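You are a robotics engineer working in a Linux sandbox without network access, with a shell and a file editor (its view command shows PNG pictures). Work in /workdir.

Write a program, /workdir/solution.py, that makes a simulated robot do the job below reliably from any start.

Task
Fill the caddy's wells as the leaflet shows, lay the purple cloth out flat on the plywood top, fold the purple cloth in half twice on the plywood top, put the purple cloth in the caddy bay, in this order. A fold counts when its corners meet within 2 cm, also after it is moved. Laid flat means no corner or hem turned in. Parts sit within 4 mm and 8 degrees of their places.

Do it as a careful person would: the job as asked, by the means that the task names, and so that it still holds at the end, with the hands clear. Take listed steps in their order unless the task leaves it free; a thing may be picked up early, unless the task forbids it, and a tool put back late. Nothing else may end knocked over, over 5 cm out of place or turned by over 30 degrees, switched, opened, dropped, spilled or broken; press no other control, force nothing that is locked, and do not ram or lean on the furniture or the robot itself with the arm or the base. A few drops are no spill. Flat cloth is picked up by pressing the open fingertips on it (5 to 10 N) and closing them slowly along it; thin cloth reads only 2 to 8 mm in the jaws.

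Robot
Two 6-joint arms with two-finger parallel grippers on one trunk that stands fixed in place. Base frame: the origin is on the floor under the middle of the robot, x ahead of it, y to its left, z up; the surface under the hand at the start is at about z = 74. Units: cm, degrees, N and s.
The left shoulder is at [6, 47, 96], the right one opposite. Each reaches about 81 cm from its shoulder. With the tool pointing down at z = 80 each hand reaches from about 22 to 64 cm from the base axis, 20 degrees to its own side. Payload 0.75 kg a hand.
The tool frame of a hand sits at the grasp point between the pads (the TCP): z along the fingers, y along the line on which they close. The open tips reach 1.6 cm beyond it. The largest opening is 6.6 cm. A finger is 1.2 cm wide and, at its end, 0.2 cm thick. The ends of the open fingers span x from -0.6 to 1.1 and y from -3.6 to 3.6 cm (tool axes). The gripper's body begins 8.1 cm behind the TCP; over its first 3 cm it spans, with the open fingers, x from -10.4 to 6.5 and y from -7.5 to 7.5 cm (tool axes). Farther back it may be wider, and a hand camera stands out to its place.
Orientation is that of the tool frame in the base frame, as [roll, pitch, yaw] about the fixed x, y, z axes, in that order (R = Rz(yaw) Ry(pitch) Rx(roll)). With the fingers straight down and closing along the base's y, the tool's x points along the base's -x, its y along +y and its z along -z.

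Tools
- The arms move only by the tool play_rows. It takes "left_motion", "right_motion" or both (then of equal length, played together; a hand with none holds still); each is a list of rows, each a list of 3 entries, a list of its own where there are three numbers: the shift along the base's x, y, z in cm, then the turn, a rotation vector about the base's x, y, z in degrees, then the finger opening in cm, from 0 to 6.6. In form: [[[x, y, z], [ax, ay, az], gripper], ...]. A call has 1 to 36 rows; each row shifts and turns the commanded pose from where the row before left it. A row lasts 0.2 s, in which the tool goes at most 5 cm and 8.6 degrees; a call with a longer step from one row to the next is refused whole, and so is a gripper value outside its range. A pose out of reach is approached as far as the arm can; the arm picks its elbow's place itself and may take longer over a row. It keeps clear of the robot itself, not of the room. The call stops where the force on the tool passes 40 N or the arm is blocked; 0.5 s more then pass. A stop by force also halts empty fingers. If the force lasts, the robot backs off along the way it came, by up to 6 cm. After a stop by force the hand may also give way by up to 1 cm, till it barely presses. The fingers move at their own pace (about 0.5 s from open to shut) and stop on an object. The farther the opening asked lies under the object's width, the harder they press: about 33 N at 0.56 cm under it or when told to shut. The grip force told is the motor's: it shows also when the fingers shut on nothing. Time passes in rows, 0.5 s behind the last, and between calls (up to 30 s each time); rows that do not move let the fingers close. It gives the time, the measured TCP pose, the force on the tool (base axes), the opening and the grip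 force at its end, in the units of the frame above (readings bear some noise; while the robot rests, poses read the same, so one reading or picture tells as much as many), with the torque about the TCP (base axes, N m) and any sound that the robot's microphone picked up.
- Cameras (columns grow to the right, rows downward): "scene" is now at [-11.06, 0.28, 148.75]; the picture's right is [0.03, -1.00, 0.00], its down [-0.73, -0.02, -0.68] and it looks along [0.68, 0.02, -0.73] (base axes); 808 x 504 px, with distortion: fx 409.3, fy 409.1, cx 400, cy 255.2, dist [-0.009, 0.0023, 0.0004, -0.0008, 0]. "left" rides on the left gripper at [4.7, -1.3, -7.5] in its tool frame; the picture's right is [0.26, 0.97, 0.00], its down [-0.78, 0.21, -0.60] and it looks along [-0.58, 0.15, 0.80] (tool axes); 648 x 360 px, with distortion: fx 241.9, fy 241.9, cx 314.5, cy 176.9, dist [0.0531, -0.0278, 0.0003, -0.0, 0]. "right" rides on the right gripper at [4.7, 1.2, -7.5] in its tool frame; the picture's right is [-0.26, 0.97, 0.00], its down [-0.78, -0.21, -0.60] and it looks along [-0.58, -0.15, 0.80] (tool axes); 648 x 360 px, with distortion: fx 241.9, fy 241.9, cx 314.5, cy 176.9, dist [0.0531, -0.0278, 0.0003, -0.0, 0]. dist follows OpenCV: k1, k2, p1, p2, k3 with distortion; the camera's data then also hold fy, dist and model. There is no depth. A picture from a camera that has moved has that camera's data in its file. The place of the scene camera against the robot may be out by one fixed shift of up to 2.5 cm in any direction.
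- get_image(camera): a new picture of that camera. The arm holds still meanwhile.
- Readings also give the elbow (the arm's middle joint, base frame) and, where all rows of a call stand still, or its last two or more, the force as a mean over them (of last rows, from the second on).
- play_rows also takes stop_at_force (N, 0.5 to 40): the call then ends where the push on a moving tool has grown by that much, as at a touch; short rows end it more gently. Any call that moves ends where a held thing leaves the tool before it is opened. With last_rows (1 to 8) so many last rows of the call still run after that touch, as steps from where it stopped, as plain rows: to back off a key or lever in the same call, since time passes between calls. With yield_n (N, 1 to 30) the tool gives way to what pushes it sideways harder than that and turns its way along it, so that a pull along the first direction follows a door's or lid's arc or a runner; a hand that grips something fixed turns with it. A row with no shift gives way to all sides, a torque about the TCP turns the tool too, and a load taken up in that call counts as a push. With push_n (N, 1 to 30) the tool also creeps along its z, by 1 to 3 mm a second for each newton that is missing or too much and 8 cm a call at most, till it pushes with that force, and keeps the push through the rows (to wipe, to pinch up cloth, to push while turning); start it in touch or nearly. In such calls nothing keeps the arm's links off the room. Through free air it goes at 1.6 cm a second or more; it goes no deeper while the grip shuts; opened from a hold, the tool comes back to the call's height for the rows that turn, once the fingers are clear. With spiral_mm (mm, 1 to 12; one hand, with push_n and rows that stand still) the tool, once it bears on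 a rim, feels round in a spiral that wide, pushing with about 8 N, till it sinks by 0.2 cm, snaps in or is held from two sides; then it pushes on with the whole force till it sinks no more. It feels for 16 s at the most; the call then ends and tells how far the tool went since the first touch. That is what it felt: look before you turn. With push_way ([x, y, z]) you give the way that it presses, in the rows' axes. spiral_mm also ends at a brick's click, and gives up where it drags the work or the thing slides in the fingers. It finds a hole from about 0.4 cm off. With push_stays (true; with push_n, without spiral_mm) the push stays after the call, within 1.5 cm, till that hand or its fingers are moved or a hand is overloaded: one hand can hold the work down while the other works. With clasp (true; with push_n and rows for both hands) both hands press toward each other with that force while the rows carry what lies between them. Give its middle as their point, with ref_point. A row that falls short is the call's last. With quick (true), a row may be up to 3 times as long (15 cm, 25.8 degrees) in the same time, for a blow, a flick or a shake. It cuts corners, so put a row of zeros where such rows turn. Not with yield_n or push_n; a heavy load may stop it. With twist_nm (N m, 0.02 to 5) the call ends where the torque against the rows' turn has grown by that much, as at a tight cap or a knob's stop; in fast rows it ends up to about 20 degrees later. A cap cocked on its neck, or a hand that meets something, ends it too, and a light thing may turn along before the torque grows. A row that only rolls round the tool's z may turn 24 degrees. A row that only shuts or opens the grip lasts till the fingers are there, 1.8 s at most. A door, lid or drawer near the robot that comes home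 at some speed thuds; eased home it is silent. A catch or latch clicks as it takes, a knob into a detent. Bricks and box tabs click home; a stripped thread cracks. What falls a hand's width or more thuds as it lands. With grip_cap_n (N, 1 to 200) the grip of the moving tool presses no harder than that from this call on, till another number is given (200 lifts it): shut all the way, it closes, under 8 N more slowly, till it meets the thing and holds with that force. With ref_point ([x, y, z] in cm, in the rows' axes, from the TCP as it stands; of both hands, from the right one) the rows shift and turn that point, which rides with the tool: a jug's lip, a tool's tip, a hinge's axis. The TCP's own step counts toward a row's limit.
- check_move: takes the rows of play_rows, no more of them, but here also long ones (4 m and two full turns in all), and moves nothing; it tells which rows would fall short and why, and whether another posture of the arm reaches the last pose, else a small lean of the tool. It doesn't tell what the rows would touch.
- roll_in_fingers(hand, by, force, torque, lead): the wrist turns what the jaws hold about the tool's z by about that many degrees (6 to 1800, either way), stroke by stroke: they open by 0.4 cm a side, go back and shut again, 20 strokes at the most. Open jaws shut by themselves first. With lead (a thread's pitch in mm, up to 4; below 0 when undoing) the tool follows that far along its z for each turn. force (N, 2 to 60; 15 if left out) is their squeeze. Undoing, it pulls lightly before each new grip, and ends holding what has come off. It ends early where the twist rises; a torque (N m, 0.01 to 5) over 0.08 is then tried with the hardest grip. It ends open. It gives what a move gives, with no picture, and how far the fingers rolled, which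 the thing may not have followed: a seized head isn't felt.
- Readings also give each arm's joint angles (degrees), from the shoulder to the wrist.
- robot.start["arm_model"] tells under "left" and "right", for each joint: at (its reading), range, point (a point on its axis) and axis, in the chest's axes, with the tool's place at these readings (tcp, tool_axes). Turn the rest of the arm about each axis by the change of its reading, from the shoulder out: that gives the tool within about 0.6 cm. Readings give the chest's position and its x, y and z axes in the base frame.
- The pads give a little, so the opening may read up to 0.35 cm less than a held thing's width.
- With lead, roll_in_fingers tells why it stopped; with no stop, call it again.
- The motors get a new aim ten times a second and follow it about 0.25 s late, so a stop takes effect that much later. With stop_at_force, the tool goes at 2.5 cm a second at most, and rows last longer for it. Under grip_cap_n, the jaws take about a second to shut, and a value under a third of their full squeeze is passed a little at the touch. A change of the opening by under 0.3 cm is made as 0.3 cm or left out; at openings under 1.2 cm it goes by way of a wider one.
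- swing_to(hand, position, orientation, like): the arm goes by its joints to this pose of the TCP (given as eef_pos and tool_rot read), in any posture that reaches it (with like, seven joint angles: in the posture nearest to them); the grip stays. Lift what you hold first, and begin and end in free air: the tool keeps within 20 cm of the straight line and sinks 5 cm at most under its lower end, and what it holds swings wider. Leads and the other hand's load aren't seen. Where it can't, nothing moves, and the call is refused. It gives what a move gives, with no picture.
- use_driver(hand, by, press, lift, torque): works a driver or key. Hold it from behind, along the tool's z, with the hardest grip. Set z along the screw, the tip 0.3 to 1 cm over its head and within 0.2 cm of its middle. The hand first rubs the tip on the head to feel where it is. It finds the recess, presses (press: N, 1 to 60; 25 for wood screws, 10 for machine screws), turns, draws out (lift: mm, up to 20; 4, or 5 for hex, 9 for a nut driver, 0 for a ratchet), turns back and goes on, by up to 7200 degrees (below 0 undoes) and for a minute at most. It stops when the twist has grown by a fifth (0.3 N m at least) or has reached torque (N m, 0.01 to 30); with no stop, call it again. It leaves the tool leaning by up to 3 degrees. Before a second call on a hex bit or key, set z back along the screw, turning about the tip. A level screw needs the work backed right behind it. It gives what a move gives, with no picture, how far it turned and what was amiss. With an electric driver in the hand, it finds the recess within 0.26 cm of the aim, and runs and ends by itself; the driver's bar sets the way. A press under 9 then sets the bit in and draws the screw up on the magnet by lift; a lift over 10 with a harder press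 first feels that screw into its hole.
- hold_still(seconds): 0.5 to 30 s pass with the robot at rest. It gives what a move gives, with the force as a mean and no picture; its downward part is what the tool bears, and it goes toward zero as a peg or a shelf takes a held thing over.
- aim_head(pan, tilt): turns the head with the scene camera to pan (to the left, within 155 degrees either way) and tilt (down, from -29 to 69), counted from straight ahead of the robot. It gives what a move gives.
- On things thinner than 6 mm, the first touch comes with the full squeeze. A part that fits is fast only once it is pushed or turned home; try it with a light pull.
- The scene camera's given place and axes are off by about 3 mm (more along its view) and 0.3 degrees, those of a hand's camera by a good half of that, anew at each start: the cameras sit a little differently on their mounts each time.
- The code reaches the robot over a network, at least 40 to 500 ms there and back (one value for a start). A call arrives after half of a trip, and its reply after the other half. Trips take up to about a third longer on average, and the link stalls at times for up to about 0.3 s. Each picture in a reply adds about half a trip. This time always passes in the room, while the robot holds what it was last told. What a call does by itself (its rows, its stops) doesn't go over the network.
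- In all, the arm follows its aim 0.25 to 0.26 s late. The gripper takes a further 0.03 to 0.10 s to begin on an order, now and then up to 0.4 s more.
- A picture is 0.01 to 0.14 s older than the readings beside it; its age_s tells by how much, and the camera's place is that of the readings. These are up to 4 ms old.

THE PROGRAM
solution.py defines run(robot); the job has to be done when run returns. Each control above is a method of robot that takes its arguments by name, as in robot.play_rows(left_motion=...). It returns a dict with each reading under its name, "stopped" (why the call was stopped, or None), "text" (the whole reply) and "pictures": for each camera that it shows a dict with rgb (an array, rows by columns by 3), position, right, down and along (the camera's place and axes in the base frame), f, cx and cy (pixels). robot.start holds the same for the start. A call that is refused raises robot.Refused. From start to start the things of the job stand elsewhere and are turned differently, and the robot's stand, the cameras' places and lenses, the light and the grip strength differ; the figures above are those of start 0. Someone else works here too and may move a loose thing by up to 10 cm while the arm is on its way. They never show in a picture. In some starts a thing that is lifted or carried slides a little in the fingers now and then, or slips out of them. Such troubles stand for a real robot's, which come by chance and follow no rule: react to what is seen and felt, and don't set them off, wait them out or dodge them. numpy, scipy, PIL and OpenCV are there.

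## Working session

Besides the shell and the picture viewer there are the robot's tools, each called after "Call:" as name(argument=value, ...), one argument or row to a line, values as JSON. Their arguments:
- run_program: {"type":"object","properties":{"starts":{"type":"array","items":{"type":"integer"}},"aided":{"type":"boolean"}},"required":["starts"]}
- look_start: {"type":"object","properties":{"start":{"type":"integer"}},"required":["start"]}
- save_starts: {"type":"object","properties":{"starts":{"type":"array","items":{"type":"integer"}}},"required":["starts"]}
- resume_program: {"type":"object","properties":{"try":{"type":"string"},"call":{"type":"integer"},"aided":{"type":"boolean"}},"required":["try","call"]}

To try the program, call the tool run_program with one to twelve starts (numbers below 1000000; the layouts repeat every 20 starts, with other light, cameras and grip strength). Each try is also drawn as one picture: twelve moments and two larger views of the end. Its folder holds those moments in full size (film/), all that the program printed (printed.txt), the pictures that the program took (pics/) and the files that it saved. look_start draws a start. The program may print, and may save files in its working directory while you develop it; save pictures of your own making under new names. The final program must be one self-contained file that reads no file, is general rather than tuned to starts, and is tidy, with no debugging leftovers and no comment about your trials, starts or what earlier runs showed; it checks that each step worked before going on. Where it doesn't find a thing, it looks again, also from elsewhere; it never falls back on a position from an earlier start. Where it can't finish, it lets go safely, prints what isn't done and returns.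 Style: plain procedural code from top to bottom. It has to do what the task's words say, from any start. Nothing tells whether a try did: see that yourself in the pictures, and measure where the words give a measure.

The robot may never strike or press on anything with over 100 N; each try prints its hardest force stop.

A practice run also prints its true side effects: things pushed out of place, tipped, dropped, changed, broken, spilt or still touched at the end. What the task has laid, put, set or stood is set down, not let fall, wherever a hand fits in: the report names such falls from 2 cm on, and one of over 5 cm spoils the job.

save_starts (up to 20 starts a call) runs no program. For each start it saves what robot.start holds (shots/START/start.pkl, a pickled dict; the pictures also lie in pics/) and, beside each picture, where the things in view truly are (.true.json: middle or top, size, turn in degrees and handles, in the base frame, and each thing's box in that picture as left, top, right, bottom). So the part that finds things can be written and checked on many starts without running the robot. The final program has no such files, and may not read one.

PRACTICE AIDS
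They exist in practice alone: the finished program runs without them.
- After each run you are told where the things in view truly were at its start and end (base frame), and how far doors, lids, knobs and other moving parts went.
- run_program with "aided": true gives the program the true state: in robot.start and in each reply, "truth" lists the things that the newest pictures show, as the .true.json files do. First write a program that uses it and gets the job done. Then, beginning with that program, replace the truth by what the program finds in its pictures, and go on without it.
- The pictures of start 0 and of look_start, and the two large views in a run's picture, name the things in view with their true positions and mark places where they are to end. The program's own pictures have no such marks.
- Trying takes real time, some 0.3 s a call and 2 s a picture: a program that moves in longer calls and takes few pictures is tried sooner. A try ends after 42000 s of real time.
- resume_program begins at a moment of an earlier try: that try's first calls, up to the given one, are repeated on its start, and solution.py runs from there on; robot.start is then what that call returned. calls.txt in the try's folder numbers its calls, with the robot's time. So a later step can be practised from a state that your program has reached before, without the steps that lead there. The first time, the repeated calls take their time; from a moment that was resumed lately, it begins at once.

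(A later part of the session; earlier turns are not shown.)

```bash
cd /workdir && cat src/flatten.py
```

```text
# ------------------------------------------------- laying the cloth out flat

# Drawn along the top, the cloth rolls off the flaps that lie under its trailing side by this share of the way.
UNROLLING = 0.38
HOLD_INSET, ROOM_SIZE = 2.5, (100, 130)
ROOM_CORNER = np.array([0.0, -30.0])
CORNER_REACH, BLUNTEST, CURL_OPENING, FARTHEST_PUSH = 20.9, 0.9, 3.0, 61.5
# A corner that curls under hooks in when it lands first in a fold, as the near ones do: the harm at each corner's place.
CURL_HARM, SHARP_CORNER, RIPPLED_HEM = (0.4, 1, 1, 0), 104, 28.85


def as_complex(points):
    return np.asarray(points, float) @ [1, 1j]


def room_maps(job, keep_in_view=True):
    """Over a grid of the top: by how much each place is out of bounds for the cloth, and for the fingers that draw it."""
    points = lattice(range(ROOM_SIZE[0]), range(ROOM_SIZE[1]), [0]) + at_height(ROOM_CORNER, job["table"])
    hidden = 0 if keep_in_view else job["top"][:, 0].min() + 2.5 - near_edge(job)
    edge, leaflet = inside_top(job, points + [hidden, 0, 0]), leaflet_distance(job, points)
    caddy = caddy_local(job, points)[:, 1] - CADDY_HALF[1]
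    reach = np.linalg.norm((points - SHOULDER["left"])[:, :2], axis=1)
    parts = box_distance(caddy_local(job, points)[:, :2], (BAY_END, -CADDY_HALF[1]), CADDY_HALF)
    for_cloth = np.max([0.5 - edge, 1.5 - caddy, 2.5 - leaflet], 0)
    for_fingers = np.max([4.5 - edge, 4 - caddy, 7 - parts, 7 - leaflet, reach - 65, 25 - reach, NEAREST_X - points[:, 0]], 0)
    return [np.maximum(excess, 0).reshape(ROOM_SIZE) for excess in (for_cloth, for_fingers)]


def excess_at(room, places):
    x, y = places.real - ROOM_CORNER[0] + 0.5, places.imag - ROOM_CORNER[1] + 0.5
    return room[np.clip(x.astype(int), 0, ROOM_SIZE[0] - 1), np.clip(y.astype(int), 0, ROOM_SIZE[1] - 1)]


def holds_on(outline):
    """Places near the cloth's rim for a finger, and for every fifth degree sixteen of them that would push little cloth ahead."""
    places = outline - HOLD_INSET * normals_of(outline, 8)
    places = np.vstack([places[::3]] + [tip["xy"] + direction(tip["inward"]) * HOLD_INSET / math.sin(math.radians(max(tip["angle"], 50) / 2))
                                        for tip in tips_of(outline) for _ in range(3)])
    places = places[depths_in(outline, places) > HOLD_INSET - 0.5]
    ways = np.array([direction(way) for way in range(0, 360, 5)])
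    ahead = depths_in(outline[::4], (places[:, None] + 7.5 * ways).reshape(-1, 2)).reshape(-1, len(ways))
    pushed = ndimage.maximum_filter1d(ahead, 17, mode="wrap")
    table = []
    for way, excess in zip(ways, pushed.T):
        fit = np.flatnonzero(excess <= max(0, excess.min()))
        fit = fit[np.argsort(places[fit] @ turned(way, 90))]
        table.append(fit[np.linspace(0, len(fit) - 1, 16).round().astype(int)])
    return places, np.array(table)


def cloth_model(job, outline, was_flat, within=1.2):
    """The cloth as the planner sees it: rim points with their normals and what they lack, and holds, all from its middle.

    The robot's platform hides the near strip of the top; a cloth that was flat is taken to be so there."""
    seen = (outline[:, 0] > PLATFORM[1][0] + 6) | (inside_top(job, outline) > 1.2)
    squares = squares_for(outline, seen)
    lacks = np.array([ndimage.uniform_filter1d(lacks_of(outline, *square), 3, mode="wrap") for square in squares])
    lack = np.where(lacks.max(0) > np.where(seen, within, 12 if was_flat else 2), lacks.max(0), 0)
    if not lack.any():
        corners = box_corners(*squares[0], (CLOTH_SIDE, CLOTH_SIDE))
        outline = np.linspace(corners, np.roll(corners, -1, 0), 120, endpoint=False, axis=1).reshape(-1, 2)
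        lack, lacks = np.zeros(len(outline)), np.zeros((1, len(outline)))
    middle = middle_of(outline)
    rank = 10 * lack + np.linalg.norm(outline - middle, axis=1)
    picks = [group[np.argmax(rank[group])] for group in np.array_split(np.arange(len(outline)), 30)]
    places, table = holds_on(outline)
    rim, normal, holds = as_complex(outline[picks] - middle), as_complex(normals_of(outline)[picks]), as_complex(places - middle)
    under = (rim - holds[:, None]) / normal
    over_flap = np.abs(under - np.clip(under.real, 0, lacks[0, picks])) < 1.8
    pinned = (over_flap & (lacks[0, picks] > 2)) @ ((normal[:, None] / normal).real > 0.7)
    return {"middle": as_complex(middle), "square": squares[0], "lacks": lack, "rim": rim, "normal": normal, "lack": lack[picks],
            "holds": holds, "table": table, "beside": np.argmin(np.abs(under), 1), "unrolling": UNROLLING * np.where(pinned, 0.3, 1),
            "spread": 11.5 * (area_of(outline) / CLOTH_SIDE ** 2) ** 0.25}


def tried_slides(cloth, rooms, goal, period, plans):
    """The cost of each plan of three slides (heading against the cloth, choice of hold, length), and each slide's ends and spin."""
    count = len(plans)
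    middle, spin = np.full(count, cloth["middle"]), np.ones(count, complex)
    opened, cost, ends = np.zeros((count, len(cloth["rim"]))), np.zeros(count), []
    wanted = np.where(cloth["lack"] > 0, 1.2 * cloth["lack"] + 1.2, 0)
    for weight, (way, choice, length) in zip((1, 1, 2), plans.transpose(1, 2, 0)):
        index = cloth["table"][np.round(way / 5).astype(int) % 72, np.clip(choice * 16, 0, 15).astype(int)]
        length = np.where(length > 2, length, 0)
        rim = cloth["rim"] + cloth["normal"] * np.minimum(opened, cloth["lack"])
        hold = cloth["holds"][index] + (rim - cloth["rim"])[np.arange(count), cloth["beside"][index]]
        pull, start = spin * np.exp(1j * np.radians(way)), middle + spin * hold
        off, first, travel = np.angle(spin * hold / pull), spin, 0
        for share in (1 / 3, 2 / 3, 1):
            before, facing = middle[:, None] + spin[:, None] * rim, spin[:, None] * cloth["normal"]
            swung = 2 * np.arctan(np.tan(off / 2) * np.exp(-share * length * np.abs(hold) / (np.abs(hold) ** 2 + cloth["spread"] ** 2)))
            finger, spin = start + pull * length * share, first * np.exp(1j * (swung - off))
            middle = finger - spin * hold
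            after = middle[:, None] + spin[:, None] * rim
            travel = travel - ((after - before) * facing.conj()).real
            outside = excess_at(rooms[0], after).max(1)
            cost += 0.15 * outside + 0.15 * outside ** 2 + 10 * (length > 0) * excess_at(rooms[1], finger)
        opened += cloth["unrolling"][index] * np.maximum(travel - 3, 0)
        left = np.sqrt(np.maximum(wanted - opened, 0)).sum(1)
        astray = (np.abs(middle + spin * (as_complex(cloth["square"][0]) - cloth["middle"]) - as_complex(goal[0]))
                  + 0.3 * np.abs(wrap(cloth["square"][1] + np.degrees(np.angle(spin)) - goal[1], period)))
        stretched = np.maximum(np.abs(finger - as_complex(SHOULDER["left"][:2])) - FARTHEST_PUSH, 0)
        cost += (length > 0) * (0.5 + 0.02 * length + 10 * excess_at(rooms[1], start) + 10 * stretched)
        cost += weight * (left + 0.02 * astray) if wanted.any() else astray * (0.1 if weight == 1 else 1.0)
        ends.append(np.c_[start, finger, spin])
    return cost + 1000 * (plans[:, 0, 2] <= 2), ends


def best_slide(job, cloth, goal, period=90):
    """Start, end and spin of the first slide of the best plan, which is bred from random ones."""
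    rooms, chance = room_maps(job, cloth["lacks"].any()), np.random.default_rng(int(10 * job["time"]))
    plans = chance.random((15000, 3, 3)) * [360, 1, 40] - [0, 0, 4]
    plans[::2, 2, 2] = plans[::4, 1, 2] = 0
    for width in (1.0, 1.0, 0.7, 0.7, 0.5, 0.3, 0.2, 0.1):
        parents = plans[np.argsort(tried_slides(cloth, rooms, goal, period, plans)[0])[:int(30 + 400 * width)]]
        plans = parents[chance.integers(len(parents), size=5000)]
        plans += chance.normal(size=plans.shape) * [20, 0.25, 5] * width * (chance.random((5000, 3, 1)) < 0.7)
        fresh = chance.random((5000, 3)) < 0.15 * width
        plans[fresh] = chance.random((fresh.sum(), 3)) * [360, 1, 40] - [0, 0, 4]
        plans = np.vstack([parents, plans])
    cost, ends = tried_slides(cloth, rooms, goal, period, plans)
    job["plan"] = [e[np.argmin(cost)] for e in ends]  # DEV
    note("plan", cost.min(), [e.round(0).tolist() for e in job["plan"]])
    start, end, spin = ends[0][np.argmin(cost)]
    return np.array([start.real, start.imag]), np.array([end.real, end.imag]), np.angle(spin, deg=True)


def closer_tip(job, tip):
    """The tip of the cloth as the left hand's camera sees it; None if there is none near its place."""
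    rot = pinch_rot(job, "left", tip["xy"], tip["inward"], range(0, 360, 30))[1]
    outline, seen, _ = close_outline(job, "left", tip["xy"], 21, rot)
    tips = [(np.linalg.norm(near["xy"] - tip["xy"]) + abs(wrap(near["inward"] - tip["inward"])) / 20 + near["angle"] / 50, near)
            for near in (tips_of(outline, 3, 150) if seen.any() else []) if seen[near["index"]]]
    cost, near = min(tips, key=lambda choice: choice[0], default=(np.inf, None))
    note("closer", cost, near and near["xy"] - tip["xy"])
    return near if cost < 12 else None


def pinch_tip(job, tip):
    """Pinch the cloth just inside a tip, wider and farther in each time. Gives the hand's orientation if it holds, else None."""
    inward = direction(tip["inward"])
    cost, rot = pinch_rot(job, "left", tip["xy"] + 3 * inward, tip["inward"], range(0, 360, 15))
    for opening in (4.6, 5.6, FULL_OPEN) if cost < 90 else ():
        pose = tip_pose(job, tip["xy"] + inward * (opening / 2 + 0.6), 0, rot)
        move(job, "left", [raised(pose, 4), raised(pose, 0.2)], opening, step=3)
        if gather(job, ["left"], 6):
            return rot
        move(job, "left", [raised(pose, 3)])
    move(job, "left", [raised(aimed_pose(job, "left"), 6)], FULL_OPEN)
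    return None


def hang_and_lay(job, tip):
    """Lift the cloth by a tip till it hangs free, and draw it out on the top with its flaps underneath. Gives where the tip was left."""
    tip = closer_tip(job, tip)
    rot = None if tip is None else pinch_tip(job, tip)
    if rot is None:
        return None
    azimuth = wrap(180 + heading(-rot[:, 0]) - tip["inward"])
    way = direction(0 if abs(azimuth) <= 90 else 180)
    laying = tool_rot(wrap(azimuth, 180))
    middle = np.array([np.clip(job["top"][:, 0].min() + 24, 47, 53), job["top"][:, 1].max() - 15])
    path = [reaching_pose(job, "left", fingertips(job, "left")[:2], 16, rot)]
    path += [reaching_pose(job, "left", middle + way * far, height, laying) for far, height in ((-23.5, 39), (-4.5, 21), (14.5, 3), (17.5, 1))]
    note("lay", way, middle, [round(joint_margin(joints_at(job, "left", *p))) for p in path])
    held = carry(job, {"left": path}, step=4.2)
    let_go(job, ["left"], way, 3.5)
    return middle + 17.5 * way if held else None


def best_tip(job, outline, last, aside):
    """The tip to lift the cloth by: sharp, within reach, and far from where it was last held or else from its middle.

    With aside, it is the one farthest from the cloth's longest chord instead."""
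    anchor = middle_of(outline) - 3 if last is None else last
    room, tips = room_maps(job)[1], tips_of(outline, bluntest=175)
    first = outline[np.argmax(np.linalg.norm(outline - middle_of(outline), axis=1))]
    across = turned(unit(outline[np.argmax(np.linalg.norm(outline - first, axis=1))] - first), 90)
    return max(tips, key=lambda tip: (2 * abs((tip["xy"] - first) @ across) if aside else np.linalg.norm(tip["xy"] - anchor))
               - tip["angle"] / 20 - 3 * excess_at(room, as_complex([tip["xy"] + 3 * direction(tip["inward"])]))[0])


def tuck_of(outline, cloth, aim):
    """Of the stretches of the rim that are turned in, the one that faces most nearly toward aim: its heading, middle and width."""
    normals, ways, lacks = as_complex(normals_of(outline)), np.arange(0, 360, 3), cloth["lacks"]
    shares = np.exp(-(wrap(np.angle(normals, deg=True) - ways[:, None]) / 15) ** 2) * lacks ** 2
    weights = shares.sum(1)
    peaks = np.flatnonzero((weights == ndimage.maximum_filter1d(weights, 15, mode="wrap")) & (weights > 0.4 * weights.max()))
    share = shares[peaks[np.argmin(np.abs(wrap(ways[peaks] - aim)))]]
    facing, middle = np.angle(share @ normals, deg=True), middle_of(outline)
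    far = np.average(outline - middle, 0, share) @ direction(facing)
    return facing, middle + far * direction(facing), lacks[share > 0.2 * share.max()].max()


def corner_of(_, cloth, aim):
    """Of the corners of the cloth's square, the one that points most nearly toward aim: its heading, place and no width."""
    middle, yaw = cloth["square"]
    facing = aim + wrap(yaw + 45 - aim, 90)
    return facing, middle + CORNER_REACH * direction(facing), 0.0


def bring_round(job, outline, part_of, aim, goal, facing):
    """Slide the cloth till the part of its rim that now faces toward aim lies near the goal with that facing.

    Gives that part's heading, place and width, and the outline; or None."""
    for _ in range(10):
        cloth = cloth_model(job, outline, False, 0.8)
        if part_of is tuck_of and not cloth["lack"].any():
            break
        aim, place, width = part_of(outline, cloth, aim)
        note("tuck", aim, place, width, "goal", goal)
        if abs(wrap(aim - facing)) < 22 and np.linalg.norm(place - goal) < 6.5:
            return aim, place, width, outline
        start, end, spin = best_slide(job, dict(cloth, lack=0 * cloth["lack"], square=(place, aim)), (goal, facing), 360)
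        slide(job, start, end)
        aim, outline = aim + spin, look_at_cloth(job)
        if outline is None:
            break
        _see(job, area_of(outline) / 900, 0, -1)  # DEV
    return None


def bring_to_edge(job, outline, part_of, aim):
    x = max(near_edge(job) + 23, 45)
    return bring_round(job, outline, part_of, aim, np.array([x, left_edge(job, x) - 5]), 90)


def open_over_edge(job, outline, aim):
    """Push a tucked stretch of the rim over the top's left edge, let it drop open there, and draw the cloth back.

    A wide flap is left alone, for its weight would pull the cloth off the top."""
    brought = bring_to_edge(job, outline, tuck_of, aim)
    if brought is not None and brought[2] < 9.5 and area_of(brought[3]) > 0.8 * CLOTH_SIDE ** 2:
        aim, place, width, outline = brought
        start = place - direction(aim) * (np.clip(width, 2, 7) + 6.1)
        end = np.array([place[0], left_edge(job, place[0]) - 2.3])
        shove(job, start, aim - 90, wrap(90 - aim), end, np.clip(width - 1, 4, 6))
        opposite = end - [0, np.max((start - outline) @ direction(aim)) - 4]
        slide(job, opposite, opposite - [0, 20])


def corner_view(job, corner, azimuths):
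    """The handiest pose from which the left hand's camera sees a corner aslant, looking along one of these azimuths; or None."""
    views = []
    for azimuth in azimuths:
        for distance, tilt in ((23, 22), (29, 22), (35, 22), (29, 32)):
            pose = viewing_pose(job, "left", at_height(corner, job["table"]), distance, tool_rot(azimuth, tilt))
            q = joints_at(job, "left", *pose)
            if joint_margin(q) > 2 and q[2] < 143 and clearance(job, pose[0] + hand_points(FULL_OPEN) @ pose[1].T).min() > 2.5:
                views.append((distance + 0.3 * tilt + 0.05 * np.abs(q - job["left"]["q"]).max(), pose))
    return min(views, key=lambda view: view[0], default=(0, None))[1]


def meeting_of_hems(points, corner, inward):
    """Where the two hems meet, of which these points show the straight parts, and the direction into the cloth there; or None."""
    for width in (2.5, 0.8):
        starts, ways = [], []
        for along in (inward - 45, inward + 45):
            local = turned(points - corner, -along)
            local = local[(np.abs(local[:, 1]) < width) & (local[:, 0] > 4.3) & (local[:, 0] < 13)]
            if len(local) < 10:
                return None
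            middle = local.mean(0)
            slope = (local[:, 0] - middle[0]) @ local[:, 1] / (np.sum((local[:, 0] - middle[0]) ** 2) + 10)
            starts.append(corner + turned(middle, along))
            ways.append(turned(unit([1, slope]), along))
        corner = starts[0] + ways[0] * np.linalg.solve(np.c_[ways[0], -ways[1]], starts[1] - starts[0])[0]
        inward = heading(ways[0] + ways[1])
    return corner, inward


def look_at_corner(job, corner, inward, turns):
    """Look at a corner, turned by one of these angles from its inward direction.

    Gives where its hems meet, the direction inward, how far the tip falls short of there, and the picture; or None."""
    pose = corner_view(job, corner + 2 * direction(inward), inward + np.array(turns))
    if pose is None:
        return None
    cross_to(job, "left", pose, FULL_OPEN, rest=2)
    resync(job, ["left"])
    outline, seen, cam = outline_in_hand(job, "left")
    met = meeting_of_hems(outline[seen], corner, inward)
    if met is None:
        return None
    gaps = np.linalg.norm(outline - met[0], axis=1)
    note("corner", met[0], met[1], "short", gaps.min(), "view", wrap(heading(-pose[1][:, 0]) - inward), seen[np.argmin(gaps)]); _corner_truth(job, met[0])
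    return (*met, gaps.min(), cam) if seen[np.argmin(gaps)] else None


def corner_faults(job, square, passed, bluntest):
    """Look at the corners from outside or from the side, where a raised tip falls short like one that is turned in.

    Gives the heading of the first such corner, or None; and the headings of those that have passed, now or before."""
    middle, yaw = square
    facings = sorted(yaw + 45 + 90 * np.arange(4), key=lambda facing: abs(wrap(facing - 90)))
    passed = [facing for facing in facings if any(abs(wrap(facing - old)) < 45 for old in passed)]
    for facing in facings:
        corner = middle + CORNER_REACH * direction(facing)
        on_top = min(corner[0] - near_edge(job), inside_top(job, corner)) > -2
        sight = look_at_corner(job, corner, facing + 180, range(-90, 91, 15)) if on_top and facing not in passed else None
        if sight and sight[2] > bluntest:
            return facing, passed
        passed += [facing] * bool(sight)
    return None, passed


def curl_down(job, x, edge):
    """Draw the corner that hangs over the top's edge back with one fingertip, while the other bends it down along the top's side."""
    rot = rot_x(-18) @ tool_rot(0)
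    poses = [(np.array([x, edge + out, job["table"] + high]) - rot @ (TIP + [0, CURL_OPENING / 2, 0]), rot)
             for out, high in ((-2.5, 6), (-2, 1), (1, 0.3), (1, -0.7))]
    cross_to(job, "left", poses[0], CURL_OPENING, rest=2)
    resync(job, ["left"])
    move(job, "left", poses[1:2], step=2)
    arrive(job, {"left": poses[2]}, 0.25, 2, step=1)
    move(job, "left", poses[3:], step=0.5)
    stroke(job, ["left"], 6, CURL_OPENING, [0, -1.0, 0])
    _curling(job, edge)  # DEV
    stroke(job, ["left"], 6, FULL_OPEN, rot[:, 1] * (CURL_OPENING - FULL_OPEN) / 2 - [0, 0.7, 0])
    _curling(job, edge)  # DEV
    pose = aimed_pose(job, "left")
    move(job, "left", [(pose[0] + [0, 1, 2], rot), raised(pose, 8)], rest=2)
    resync(job, ["left"])


def curl_up(job, x, edge):
    """Stand the corner that juts over the top's edge up between the slack jaws, and let it run out round the inner fingertip."""
    spot = np.array([x, edge])
    lean, slant = face_attitude(job, spot, 0, (0, 10, 20))
    grip_faces(job, spot, (0, lean, slant), 3.5, job['v'].get('gap', 0.5))
    last = job['v'].get('lean', 10)
    poses = [face_pose(job, spot + [0, out], high, 0, lean, slant) for out, high, lean in ((0.3, 0.6, 45), (0.3, 0.6, last), (5, 0.6, last), (5, 8, last))]
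    move(job, "left", poses[:2], step=1.0, rest=1)
    _flaps(job, "stood", ["left"], 0, True)  # DEV
    move(job, "left", poses[2:3], step=0.8, rest=1)
    _flaps(job, "run out", ["left"], 0, True)  # DEV
    move(job, "left", poses[3:], rest=2)
    resync(job, ["left"])


def push_corner(job, corner, inward, overhang, back):
    """Look at the corner from inside, and push it over the top's left edge by so much and back. Gives its x, the edge's y and
    how far its tip fell short; or None."""
    sight = look_at_corner(job, corner, inward, (180, 165, 195))
    if sight is None:
        return None
    corner, inward, short, cam = sight
    edge = edge_in_hand(job, cam, corner[0], 3)
    shove(job, corner + 9.3 * direction(inward), wrap(inward + 90), wrap(-90 - inward), np.array([corner[0], edge + overhang - 9.3]), back)
    return corner[0], edge, short


def dress_corner(job, outline, aim, humped=False):
    """Take the crease out of the corner that points toward aim by bending it back at the top's left edge. Gives whether it got there.

    Bending it down opens any corner out. One that was turned under, which looks short from inside too, is then bent up."""
    brought = bring_to_edge(job, outline, corner_of, aim)
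    pushed = brought and push_corner(job, brought[1], brought[0] + 180, 7.0, 2.3)
    if pushed:
        x, edge, short = pushed
        curl_down(job, x, edge)
        pushed = push_corner(job, np.array([x, edge - 0.5]), -90, 3.3, 0) if humped or short > 0.55 else None
        if pushed:
            curl_up(job, *pushed[:2])
        opposite = np.array([x, edge + 8.7 - 2 * CORNER_REACH + 2 * bool(pushed)])
        slide(job, opposite, opposite - [0, 12])
    return brought is not None


def only_corners_lack(outline, cloth):
    corners = box_corners(*cloth["square"], (CLOTH_SIDE, CLOTH_SIDE))
    lacking = outline[cloth["lacks"] > 0] if cloth["lacks"].any() else corners
    return cloth["lacks"].max() < 3.5 and np.linalg.norm(lacking[:, None] - corners, axis=2).min(1).max() < 8


def hem_survey(job, middle, yaw):
    """How round the corners look from inside, anticlockwise from the far left one, and the length of the shorter side hem."""
    roundness, lengths = [], []
    for side in (1, -1):
        outline, seen, _ = close_outline(job, "left", middle + direction(yaw + 90) * side * 14.5, 28, tool_rot(yaw + 90 * side))
        points = turned(outline[seen] - middle, -yaw)
        lengths += [np.ptp([edge_along(points, 0, end * (HALF - 0.3), side * 12, 16) for end in (-1, 1)])]
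        tips = [tip for tip in (tips_of(outline, 1.5, 150) if seen.any() else []) if seen[tip["index"]]]
        for end in (side, -side):
            corner = middle + turned([end * HALF, side * HALF], yaw)
            roundness += [min((tip["angle"] for tip in tips if np.linalg.norm(tip["xy"] - corner) < 3.5), default=0)]
    note("SURVEY", np.array(roundness), np.array(lengths)); _gaps(job, "survey")
    return np.maximum(np.array(roundness) - SHARP_CORNER, 0), np.nan_to_num(lengths, nan=CLOTH_SIDE).min()


def ready_to_fold(job, outline, square, goal):
    """Whether the flat cloth will fold well as it lies. If not, turn its curled corners to the far side, or draw out its ripples."""
    middle, yaw = square
    roundness, length = hem_survey(job, middle, yaw)
    harms = [np.roll(roundness, quarters) @ CURL_HARM for quarters in range(4)]
    if harms[0] > min(harms) + 5:
        bring_round(job, outline, corner_of, yaw - 45 - 90 * np.argmin(harms), goal[0] + CORNER_REACH * direction(-45), -45)
    elif length < RIPPLED_HEM:
        start = middle + direction(yaw) * (HALF - HOLD_INSET)
        slide(job, start, start + direction(yaw) * 5)
    else:
        return True
    return False


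def lay_flat(job, goal):
    """Open the cloth out and bring it to where it can be folded. Gives its middle and yaw there, or None."""
    least, idle, lays, last, lack, cures, dressings, passed, leeway, surveys = np.inf, 0, 0, None, np.inf, 0, 0, [], 9, 0
    for _ in range(70):
        if job["time"] > DEV_LIMIT: return None  # DEV
        outline = look_at_cloth(job)
        if outline is None:
            return None
        share = area_of(outline) / CLOTH_SIDE ** 2
        span = 2 * cv2.minEnclosingCircle(outline.astype(np.float32))[1]
        _see(job, share, span, idle)  # DEV
        stuck = idle >= (2 if share < 0.55 else 3 if share < 0.76 else 7)
        if stuck or share < 0.28 or (0 <= lays < 3 and share < 0.55 and span < 37):
            last = hang_and_lay(job, best_tip(job, outline, last, stuck and share < 0.6))
            least, idle, lays, lack, cures, passed = np.inf, 0, max(lays, 0) + 1, np.inf, 0, []
            continue
        cloth = cloth_model(job, outline, lack == 0, 1.6 if lack == 0 else min(1.1 + 0.12 * cures, 1.35))
        if lack == 0 and cloth["lack"].any():
            passed = []
        if dressings < 6 and only_corners_lack(outline, cloth):
            facing, passed = corner_faults(job, cloth["square"], passed, BLUNTEST + 0.1 * dressings)
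            note("FAULT", facing, passed)
            if facing is not None:
                passed = [old + 90 - facing for old in passed] * dress_corner(job, outline, facing)
                least, idle, lack, dressings = np.inf, 0, np.inf, dressings + 1
                continue
            if len(passed) == 4:
                cloth = cloth_model(job, outline, True, 1.8)
        lack = np.sqrt(cloth["lack"]).sum()
        note("lack", lack, cloth["lack"].max(), cloth["square"])
        if lack == 0:
            note("place", cloth["square"][0] - goal[0], cloth["square"][1], place_cost(job, *cloth["square"]), goal[2], leeway)
            if place_cost(job, *cloth["square"]) < goal[2] + leeway:
                if surveys == 3 or ready_to_fold(job, outline, cloth["square"], goal):
                    return cloth["square"]
                surveys += 1
                continue
            leeway = min(leeway + 2, 25)
        idle = 0 if lack < (0.88 if share > 0.6 else 0.94) * least or lack == 0 else idle + 1
        least, lays, last = min(least, lack), -1, None
        if idle >= (1 if cures else 2) and share > 0.76 and cloth["lack"].max() < (10.5 if share > 0.82 else 6.5):
            open_over_edge(job, outline, -90 if cures else 90)
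            cures, passed = cures + 1, []
        else:
            start, end, spin = best_slide(job, cloth, goal)
            slide(job, start, end)
            passed = [old + spin for old in passed if lack == 0]
    return None
```

```bash
cd /workdir && cat src/touch.py && cat exp_u1.py && cat tmp/resA.py | head -30 | cut -c1-300
```

```text
# ------------------------------------------------------ touching the cloth

THINNEST_HOLD, NEAREST_X, SHOVE_OPENING = 0.08, 27.0, 4.0
JAWS_OUT, FACE_LEAN, FACE_OPENING = 0.25, 75, 6.0
DOWNWARD = [0, 0, -1]


def fingertips(job, hand):
    pos, rot = tool_pose(job, hand)
    return pos + rot @ TIP


def holds_cloth(job, hands):
    return all(job[hand]["opening"] > THINNEST_HOLD for hand in hands)


def tip_pose(job, xy, height, rot):
    """The pose with the fingertips' lower edge at this height over the top."""
    return at_height(xy, job["table"] + height + 0.5 * abs(rot[2, 0])) - rot @ TIP, rot


def reaching_pose(job, hand, xy, height, rot):
    """The same, with the tool leaning to or from the shoulder as far as the arm's reach demands."""
    axis = np.cross(at_height(unit(xy - SHOULDER[hand][:2]), 0), UP)
    best = (-np.inf,)
    for lean in sorted(range(-30, 88, 3), key=abs):
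        pose = tip_pose(job, xy, height, rot_vec(axis * lean) @ rot)
        best = max(best, (joint_margin(joints_at(job, hand, *pose)), pose), key=lambda choice: choice[0])
        if best[0] > 1:
            break
    return best[1]


def awkwardness(job, hand, pose, opening):
    """Grows as a pose on the top gets near the joints' bounds, or the hand near anything but the cloth."""
    q = joints_at(job, hand, *pose)
    if joint_margin(q) < -2:
        return 200 - joint_margin(q)
    points = pose[0] + hand_points(opening) @ pose[1].T
    body = points[-len(BODY_POINTS):]
    room = min(clearance(job, points).min(), caddy_distance(job, points).min(),
               np.maximum(body[:, 2] - job["table"], -inside_top(job, body)).min() - 1)
    return (0.03 * abs(q[5]) + 15 * max(0, 0.5 - joint_margin(q)) + 60 * max(0, 0.8 - room)
            + 4 * max(0, PLATFORM[1][0] - points[:, 0].min()))


def pinch_rot(job, hand, xy, azimuth, swings=(0,)):
    """The cost and the orientation of the best pinch at xy; it raises a ridge along azimuth, or one of the swings from it."""
    best = (np.inf,)
    for cost, swing, tilt in sorted((0.6 * abs(wrap(swing, 180)) + 0.5 * abs(tilt), swing, tilt)
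                                    for swing in swings for tilt in range(-32, 41, 4)):
        if cost < best[0]:
            rot = tool_rot(azimuth + swing, tilt)
            best = min(best, (cost + awkwardness(job, hand, tip_pose(job, xy, 0, rot), FULL_OPEN), rot), key=lambda choice: choice[0])
    return best


def touch_down(job, poses, opening, tolerance):
    """Lower the open fingertips to just over these poses, again and again until they are true along their line of closing."""
    move_together(job, {hand: [raised(backed(pose, 2), 3)] for hand, pose in poses.items()}, dict.fromkeys(poses, opening), rest=1)
    aims = dict(poses)
    for _ in range(4):
        move_together(job, {hand: [raised(pose, 2), raised(pose, 0.6)] for hand, pose in aims.items()}, step=1.5, rest=2)
        misses = {hand: tool_pose(job, hand)[0] - pose[0] for hand, pose in poses.items()}
        note("touch", [miss.round(2).tolist() for miss in misses.values()])
        if all(abs(misses[hand] @ pose[1][:, 1]) < tolerance and np.linalg.norm(misses[hand][:2]) < 4 * tolerance for hand, pose in poses.items()):
            break
        aims = {hand: (pos - 0.8 * misses[hand] * [1, 1, 0], rot) for hand, (pos, rot) in aims.items()}


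def stroke(job, hands, force, goal, drift=(0, 0, 0)):
    """Press the fingertips on the cloth and open or close them slowly along it, while the hand goes on by drift. Gives why it stopped early, or None."""
    opening = job[hands[0]]["grip"]
    grips = np.linspace(opening, goal, 2 + int(abs(opening - goal)))[1:]
    rows = [(np.array(drift) / len(grips), np.zeros(3), grip) for grip in grips]
    return play_together(job, dict.fromkeys(hands, still_rows(opening, 1 + force // 2) + rows + still_rows(goal, 1)),
                         push_n=force, push_way=DOWNWARD, grip_cap_n=200)


def lift_off(job, poses):
    """A press leaves the hands told to be deeper than they are: raise them to these poses till that has run out."""
    for _ in range(4):
        move_together(job, {hand: [pose] for hand, pose in poses.items()}, step=2.5, rest=2)
        low = max(pose[0][2] - tool_pose(job, hand)[0][2] for hand, pose in poses.items())
        note("lifted", [(tool_pose(job, hand)[0] - pose[0]).round(1).tolist() for hand, pose in poses.items()])
        resync(job, poses)
        if low < 0.7:
            break


def gather(job, hands, force):
    """Pinch up the cloth between the open fingertips. Gives whether they hold it."""
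    if stroke(job, hands, force, 0.0):
        play_together(job, dict.fromkeys(hands, still_rows(0, 2)))
    note("gathered", [(fingertips(job, h).round(2).tolist(), job[h]["opening"], job[h]["force"].tolist()) for h in hands])
    return holds_cloth(job, hands)


def carry(job, paths, **options):
    """Move hands that hold the cloth, going on where only a part of it has slid out. Gives whether they still hold it."""
    for _ in range(4):
        if not move_together(job, paths, **options) or not holds_cloth(job, paths):
            break
        hand = next(iter(paths))
        places = np.array([pos for pos, _ in paths[hand]])
        far = np.linalg.norm(places - tool_pose(job, hand)[0], axis=1)
        near = int(np.argmin(far))
        passed = near + 1 < len(far) and far[near + 1] < np.linalg.norm(places[near + 1] - places[near])
        paths = {hand: path[near + passed:] for hand, path in paths.items()}
    note("carried", [(fingertips(job, h).round(1).tolist(), job[h]["opening"]) for h in paths])
    return holds_cloth(job, paths)


def let_go(job, hands, way, opening):
    """Open the fingers a little and draw them off the cloth, upward and along way."""
    play_together(job, {hand: still_rows(opening, 2) for hand in hands})
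    poses = {hand: aimed_pose(job, hand) for hand in hands}
    paths = {hand: [reaching_pose(job, hand, (pos + rot @ TIP)[:2] + way * far, (pos + rot @ TIP)[2] - job["table"] + high, rot)
                    for far, high in ((0.5, 2.2), (1.5, 5), (1.5, 10))] for hand, (pos, rot) in poses.items()}
    if move_together(job, paths, step=2.5):
        move_together(job, {hand: path[-1:] for hand, path in paths.items()}, step=2.5)


def slide(job, start, end, hand="left", height=0.1):
    """Press a hand's shut fingers on the cloth at start, where it is this high, and draw it along to end."""
    places = np.linspace(start, end, 4)
    paths = [[reaching_pose(job, hand, xy, height, tool_rot(azimuth)) for xy in places] for azimuth in range(-120, 121, 30)]
    path = min(paths, key=lambda poses: sum(awkwardness(job, hand, pose, 0) for pose in poses))
    cross_to(job, hand, reaching_pose(job, hand, start, height + 7, path[0][1]), 0)
    move(job, hand, [raised(path[0], 2.5), path[0]], step=2.5)
    move(job, hand, [path[0]] * 2 + path, step=2.8, rest=1, push_n=6, push_way=DOWNWARD)
    note("slid", fingertips(job, hand) - at_height(end, job["table"]))
    pos, rot = aimed_pose(job, hand)
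    move(job, hand, [reaching_pose(job, hand, (pos + rot @ TIP)[:2], height + higher, rot) for higher in (3, 9)])


def shove(job, start, yaw, swing, end, back=0.0):
    """Press the left hand's open fingertips on the cloth at start, turn it by swing and push it to end, and then back by so much."""
    azimuths = [yaw + 90 + flip + np.linspace(0, swing, 2 + int(abs(swing) / 40)) for flip in (0, -180)]
    paths = [[tip_pose(job, start, 0.3, tool_rot(azimuth)) for azimuth in turn] + [tip_pose(job, end, 0.3, tool_rot(turn[-1]))]
             for turn in azimuths]
    path = min(paths, key=lambda poses: sum(awkwardness(job, "left", pose, SHOVE_OPENING) for pose in poses))
    pressing = {"step": 2.2, "turn": 8.3, "rest": 2, "push_n": 12, "push_way": DOWNWARD}
    cross_to(job, "left", raised(path[0], 6), SHOVE_OPENING)
    move(job, "left", [raised(path[0], 2.5), path[0]], step=2.5, rest=1)
    goal = fingertips(job, "left")[:2] + end - start
    move(job, "left", [path[0]] * 3 + path, **pressing)
    short = at_height(goal - fingertips(job, "left")[:2], 0)
    if abs(short[1]) > 0.2:
        pos, rot = aimed_pose(job, "left")
        move(job, "left", [(pos + short, rot)], **pressing)
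    note("shoved", short, goal - fingertips(job, "left")[:2], vec_rot(tool_pose(job, "left")[1] @ path[-1][1].T))
    if back:
        _flaps(job, "over", ["left"], 0, True)  # DEV
        pos, rot = aimed_pose(job, "left")
        move(job, "left", [(pos - [0, back, 0], rot)], **pressing)
    pose = aimed_pose(job, "left")
    move(job, "left", [raised(pose, 3), raised(pose, 9)], rest=2)
    resync(job, ["left"])


def face_pose(job, xy, height, yaw, lean, slant):
    """The pose with the fingertips at this place, pointing down and to the right by lean and away from the robot by slant."""
    rot = rot_z(yaw) @ rot_x(-lean) @ tool_rot(0, slant)
    return at_height(xy, job["table"] + height) - rot @ TIP, rot


def below_rim(job, spot, gap, height, yaw, lean, slant):
    """The pose with the lower of the open fingertips this far outside the top's edge, and this high."""
    pos, rot = face_pose(job, spot + [0, gap + 0.5 * abs(math.sin(math.radians(slant)))], height, yaw, lean, slant)
    return pos - rot[:, 1] * FACE_OPENING / 2, rot


def easiest(job, choices, poses_of):
    """The choice whose poses are least awkward for the left hand; each choice begins with its own cost."""
    costs = [choice[0] + sum(max(awkwardness(job, "left", pose, 1.0) - 5, 0) for pose in poses_of(*choice[1:])) for choice in choices]
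    note("easiest", min(costs), choices[int(np.argmin(costs))])
    return choices[int(np.argmin(costs))][1:]


def face_attitude(job, spot, yaw, slants):
    """The handiest lean, and the handiest of these slants, for a grip at this spot of the edge."""
    choices = [(0.3 * abs(lean - FACE_LEAN) + 0.1 * slant, lean, slant) for lean in range(45, 81, 5) for slant in slants]
    return easiest(job, choices, lambda lean, slant: [below_rim(job, spot, 4, -2.3, yaw, lean, slant)])


def grip_faces(job, spot, attitude, depth=2.3, opening=0.0):
    """Close the left hand on the cloth that stands out at this spot of the edge, the lower finger rising along the top's side."""
    cross_to(job, "left", below_rim(job, spot, 4, 2.5, *attitude), FACE_OPENING)
    move(job, "left", [below_rim(job, spot, 4, -depth, *attitude)], step=2.5)
    arrive(job, {"left": below_rim(job, spot, 1.2, -depth, *attitude)}, 0.25, 2, step=1.5)
    low = below_rim(job, spot, JAWS_OUT, 0.4 - depth, *attitude)
    move(job, "left", [low], step=0.6, rest=1)
    _flaps(job, "open", ["left"], attitude[0], True)  # DEV
    drift = face_pose(job, spot + [0, JAWS_OUT], 0.4, *attitude)[0] - low[0]
    play(job, "left", [(drift / 5, np.zeros(3), grip) for grip in (5.0, 4.0, 3.0, 2.0, 1.0)] + still_rows(opening, 2), grip_cap_n=200)
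    _flaps(job, "shut", ["left"], attitude[0], True)  # DEV


DEV_LIMIT = 2000
from_t71 = None


def _state(job, tag):
    c = _corners(job)
    note('STATE', tag, 'sides', np.linalg.norm(c - np.roll(c, -1, 0), axis=1).round(1), 'diag', np.linalg.norm(c[:2, :2] - c[2:, :2], axis=1).round(1), 'z', (c[:, 2] - 74.1).round(1))


def run(robot):
    global DEV_LIMIT
    robot = _Spy(robot)
    first = robot.hold_still(seconds=0.5)
    job = resumed(robot)
    take_readings(job, first)
    for hand in HANDS:
        forget_command(job, hand)
    job['v'] = dict(lean=10, gap=0.5)
    DEV_LIMIT = job['time'] + 330
    outline = look_at_cloth(job)
    _state(job, 'before')
    dress_corner(job, outline, 90, True)
    look_at_cloth(job)
    _state(job, 'after')
    flat = lay_flat(job, folding_place(job))
    if flat:
        fold_twice(job, *flat)

import base64 as _b64
_JOBS = 'gASVVPcAAAAAAAB9lChHQHqLMzMzMzN9lCiMBXRhYmxllEdAUoAAAAAAAIwFbGlnaHSUfZQojAVzY2VuZZSMFm51bXB5Ll9jb3JlLm11bHRpYXJyYXmUjAxfcmVjb25zdHJ1Y3SUk5SMBW51bXB5lIwHbmRhcnJheZSTlEsAhZRDAWKUh5RSlChLAUsChZRoCYwFZHR5cGWUk5SMAmY0lImIh5RSlChLA4wBPJROTk5K/////0r/////SwB0lGKJQwhil2U9wEUsvZR0lGJHQGGh/MAAAACGlIw


def resumed(robot):
    jobs = _pickle.loads(_b64.b64decode(_JOBS))
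    job = jobs[min(jobs, key=lambda k: abs(robot.start['t'] - k))]
    job['robot'] = robot
    return job
```

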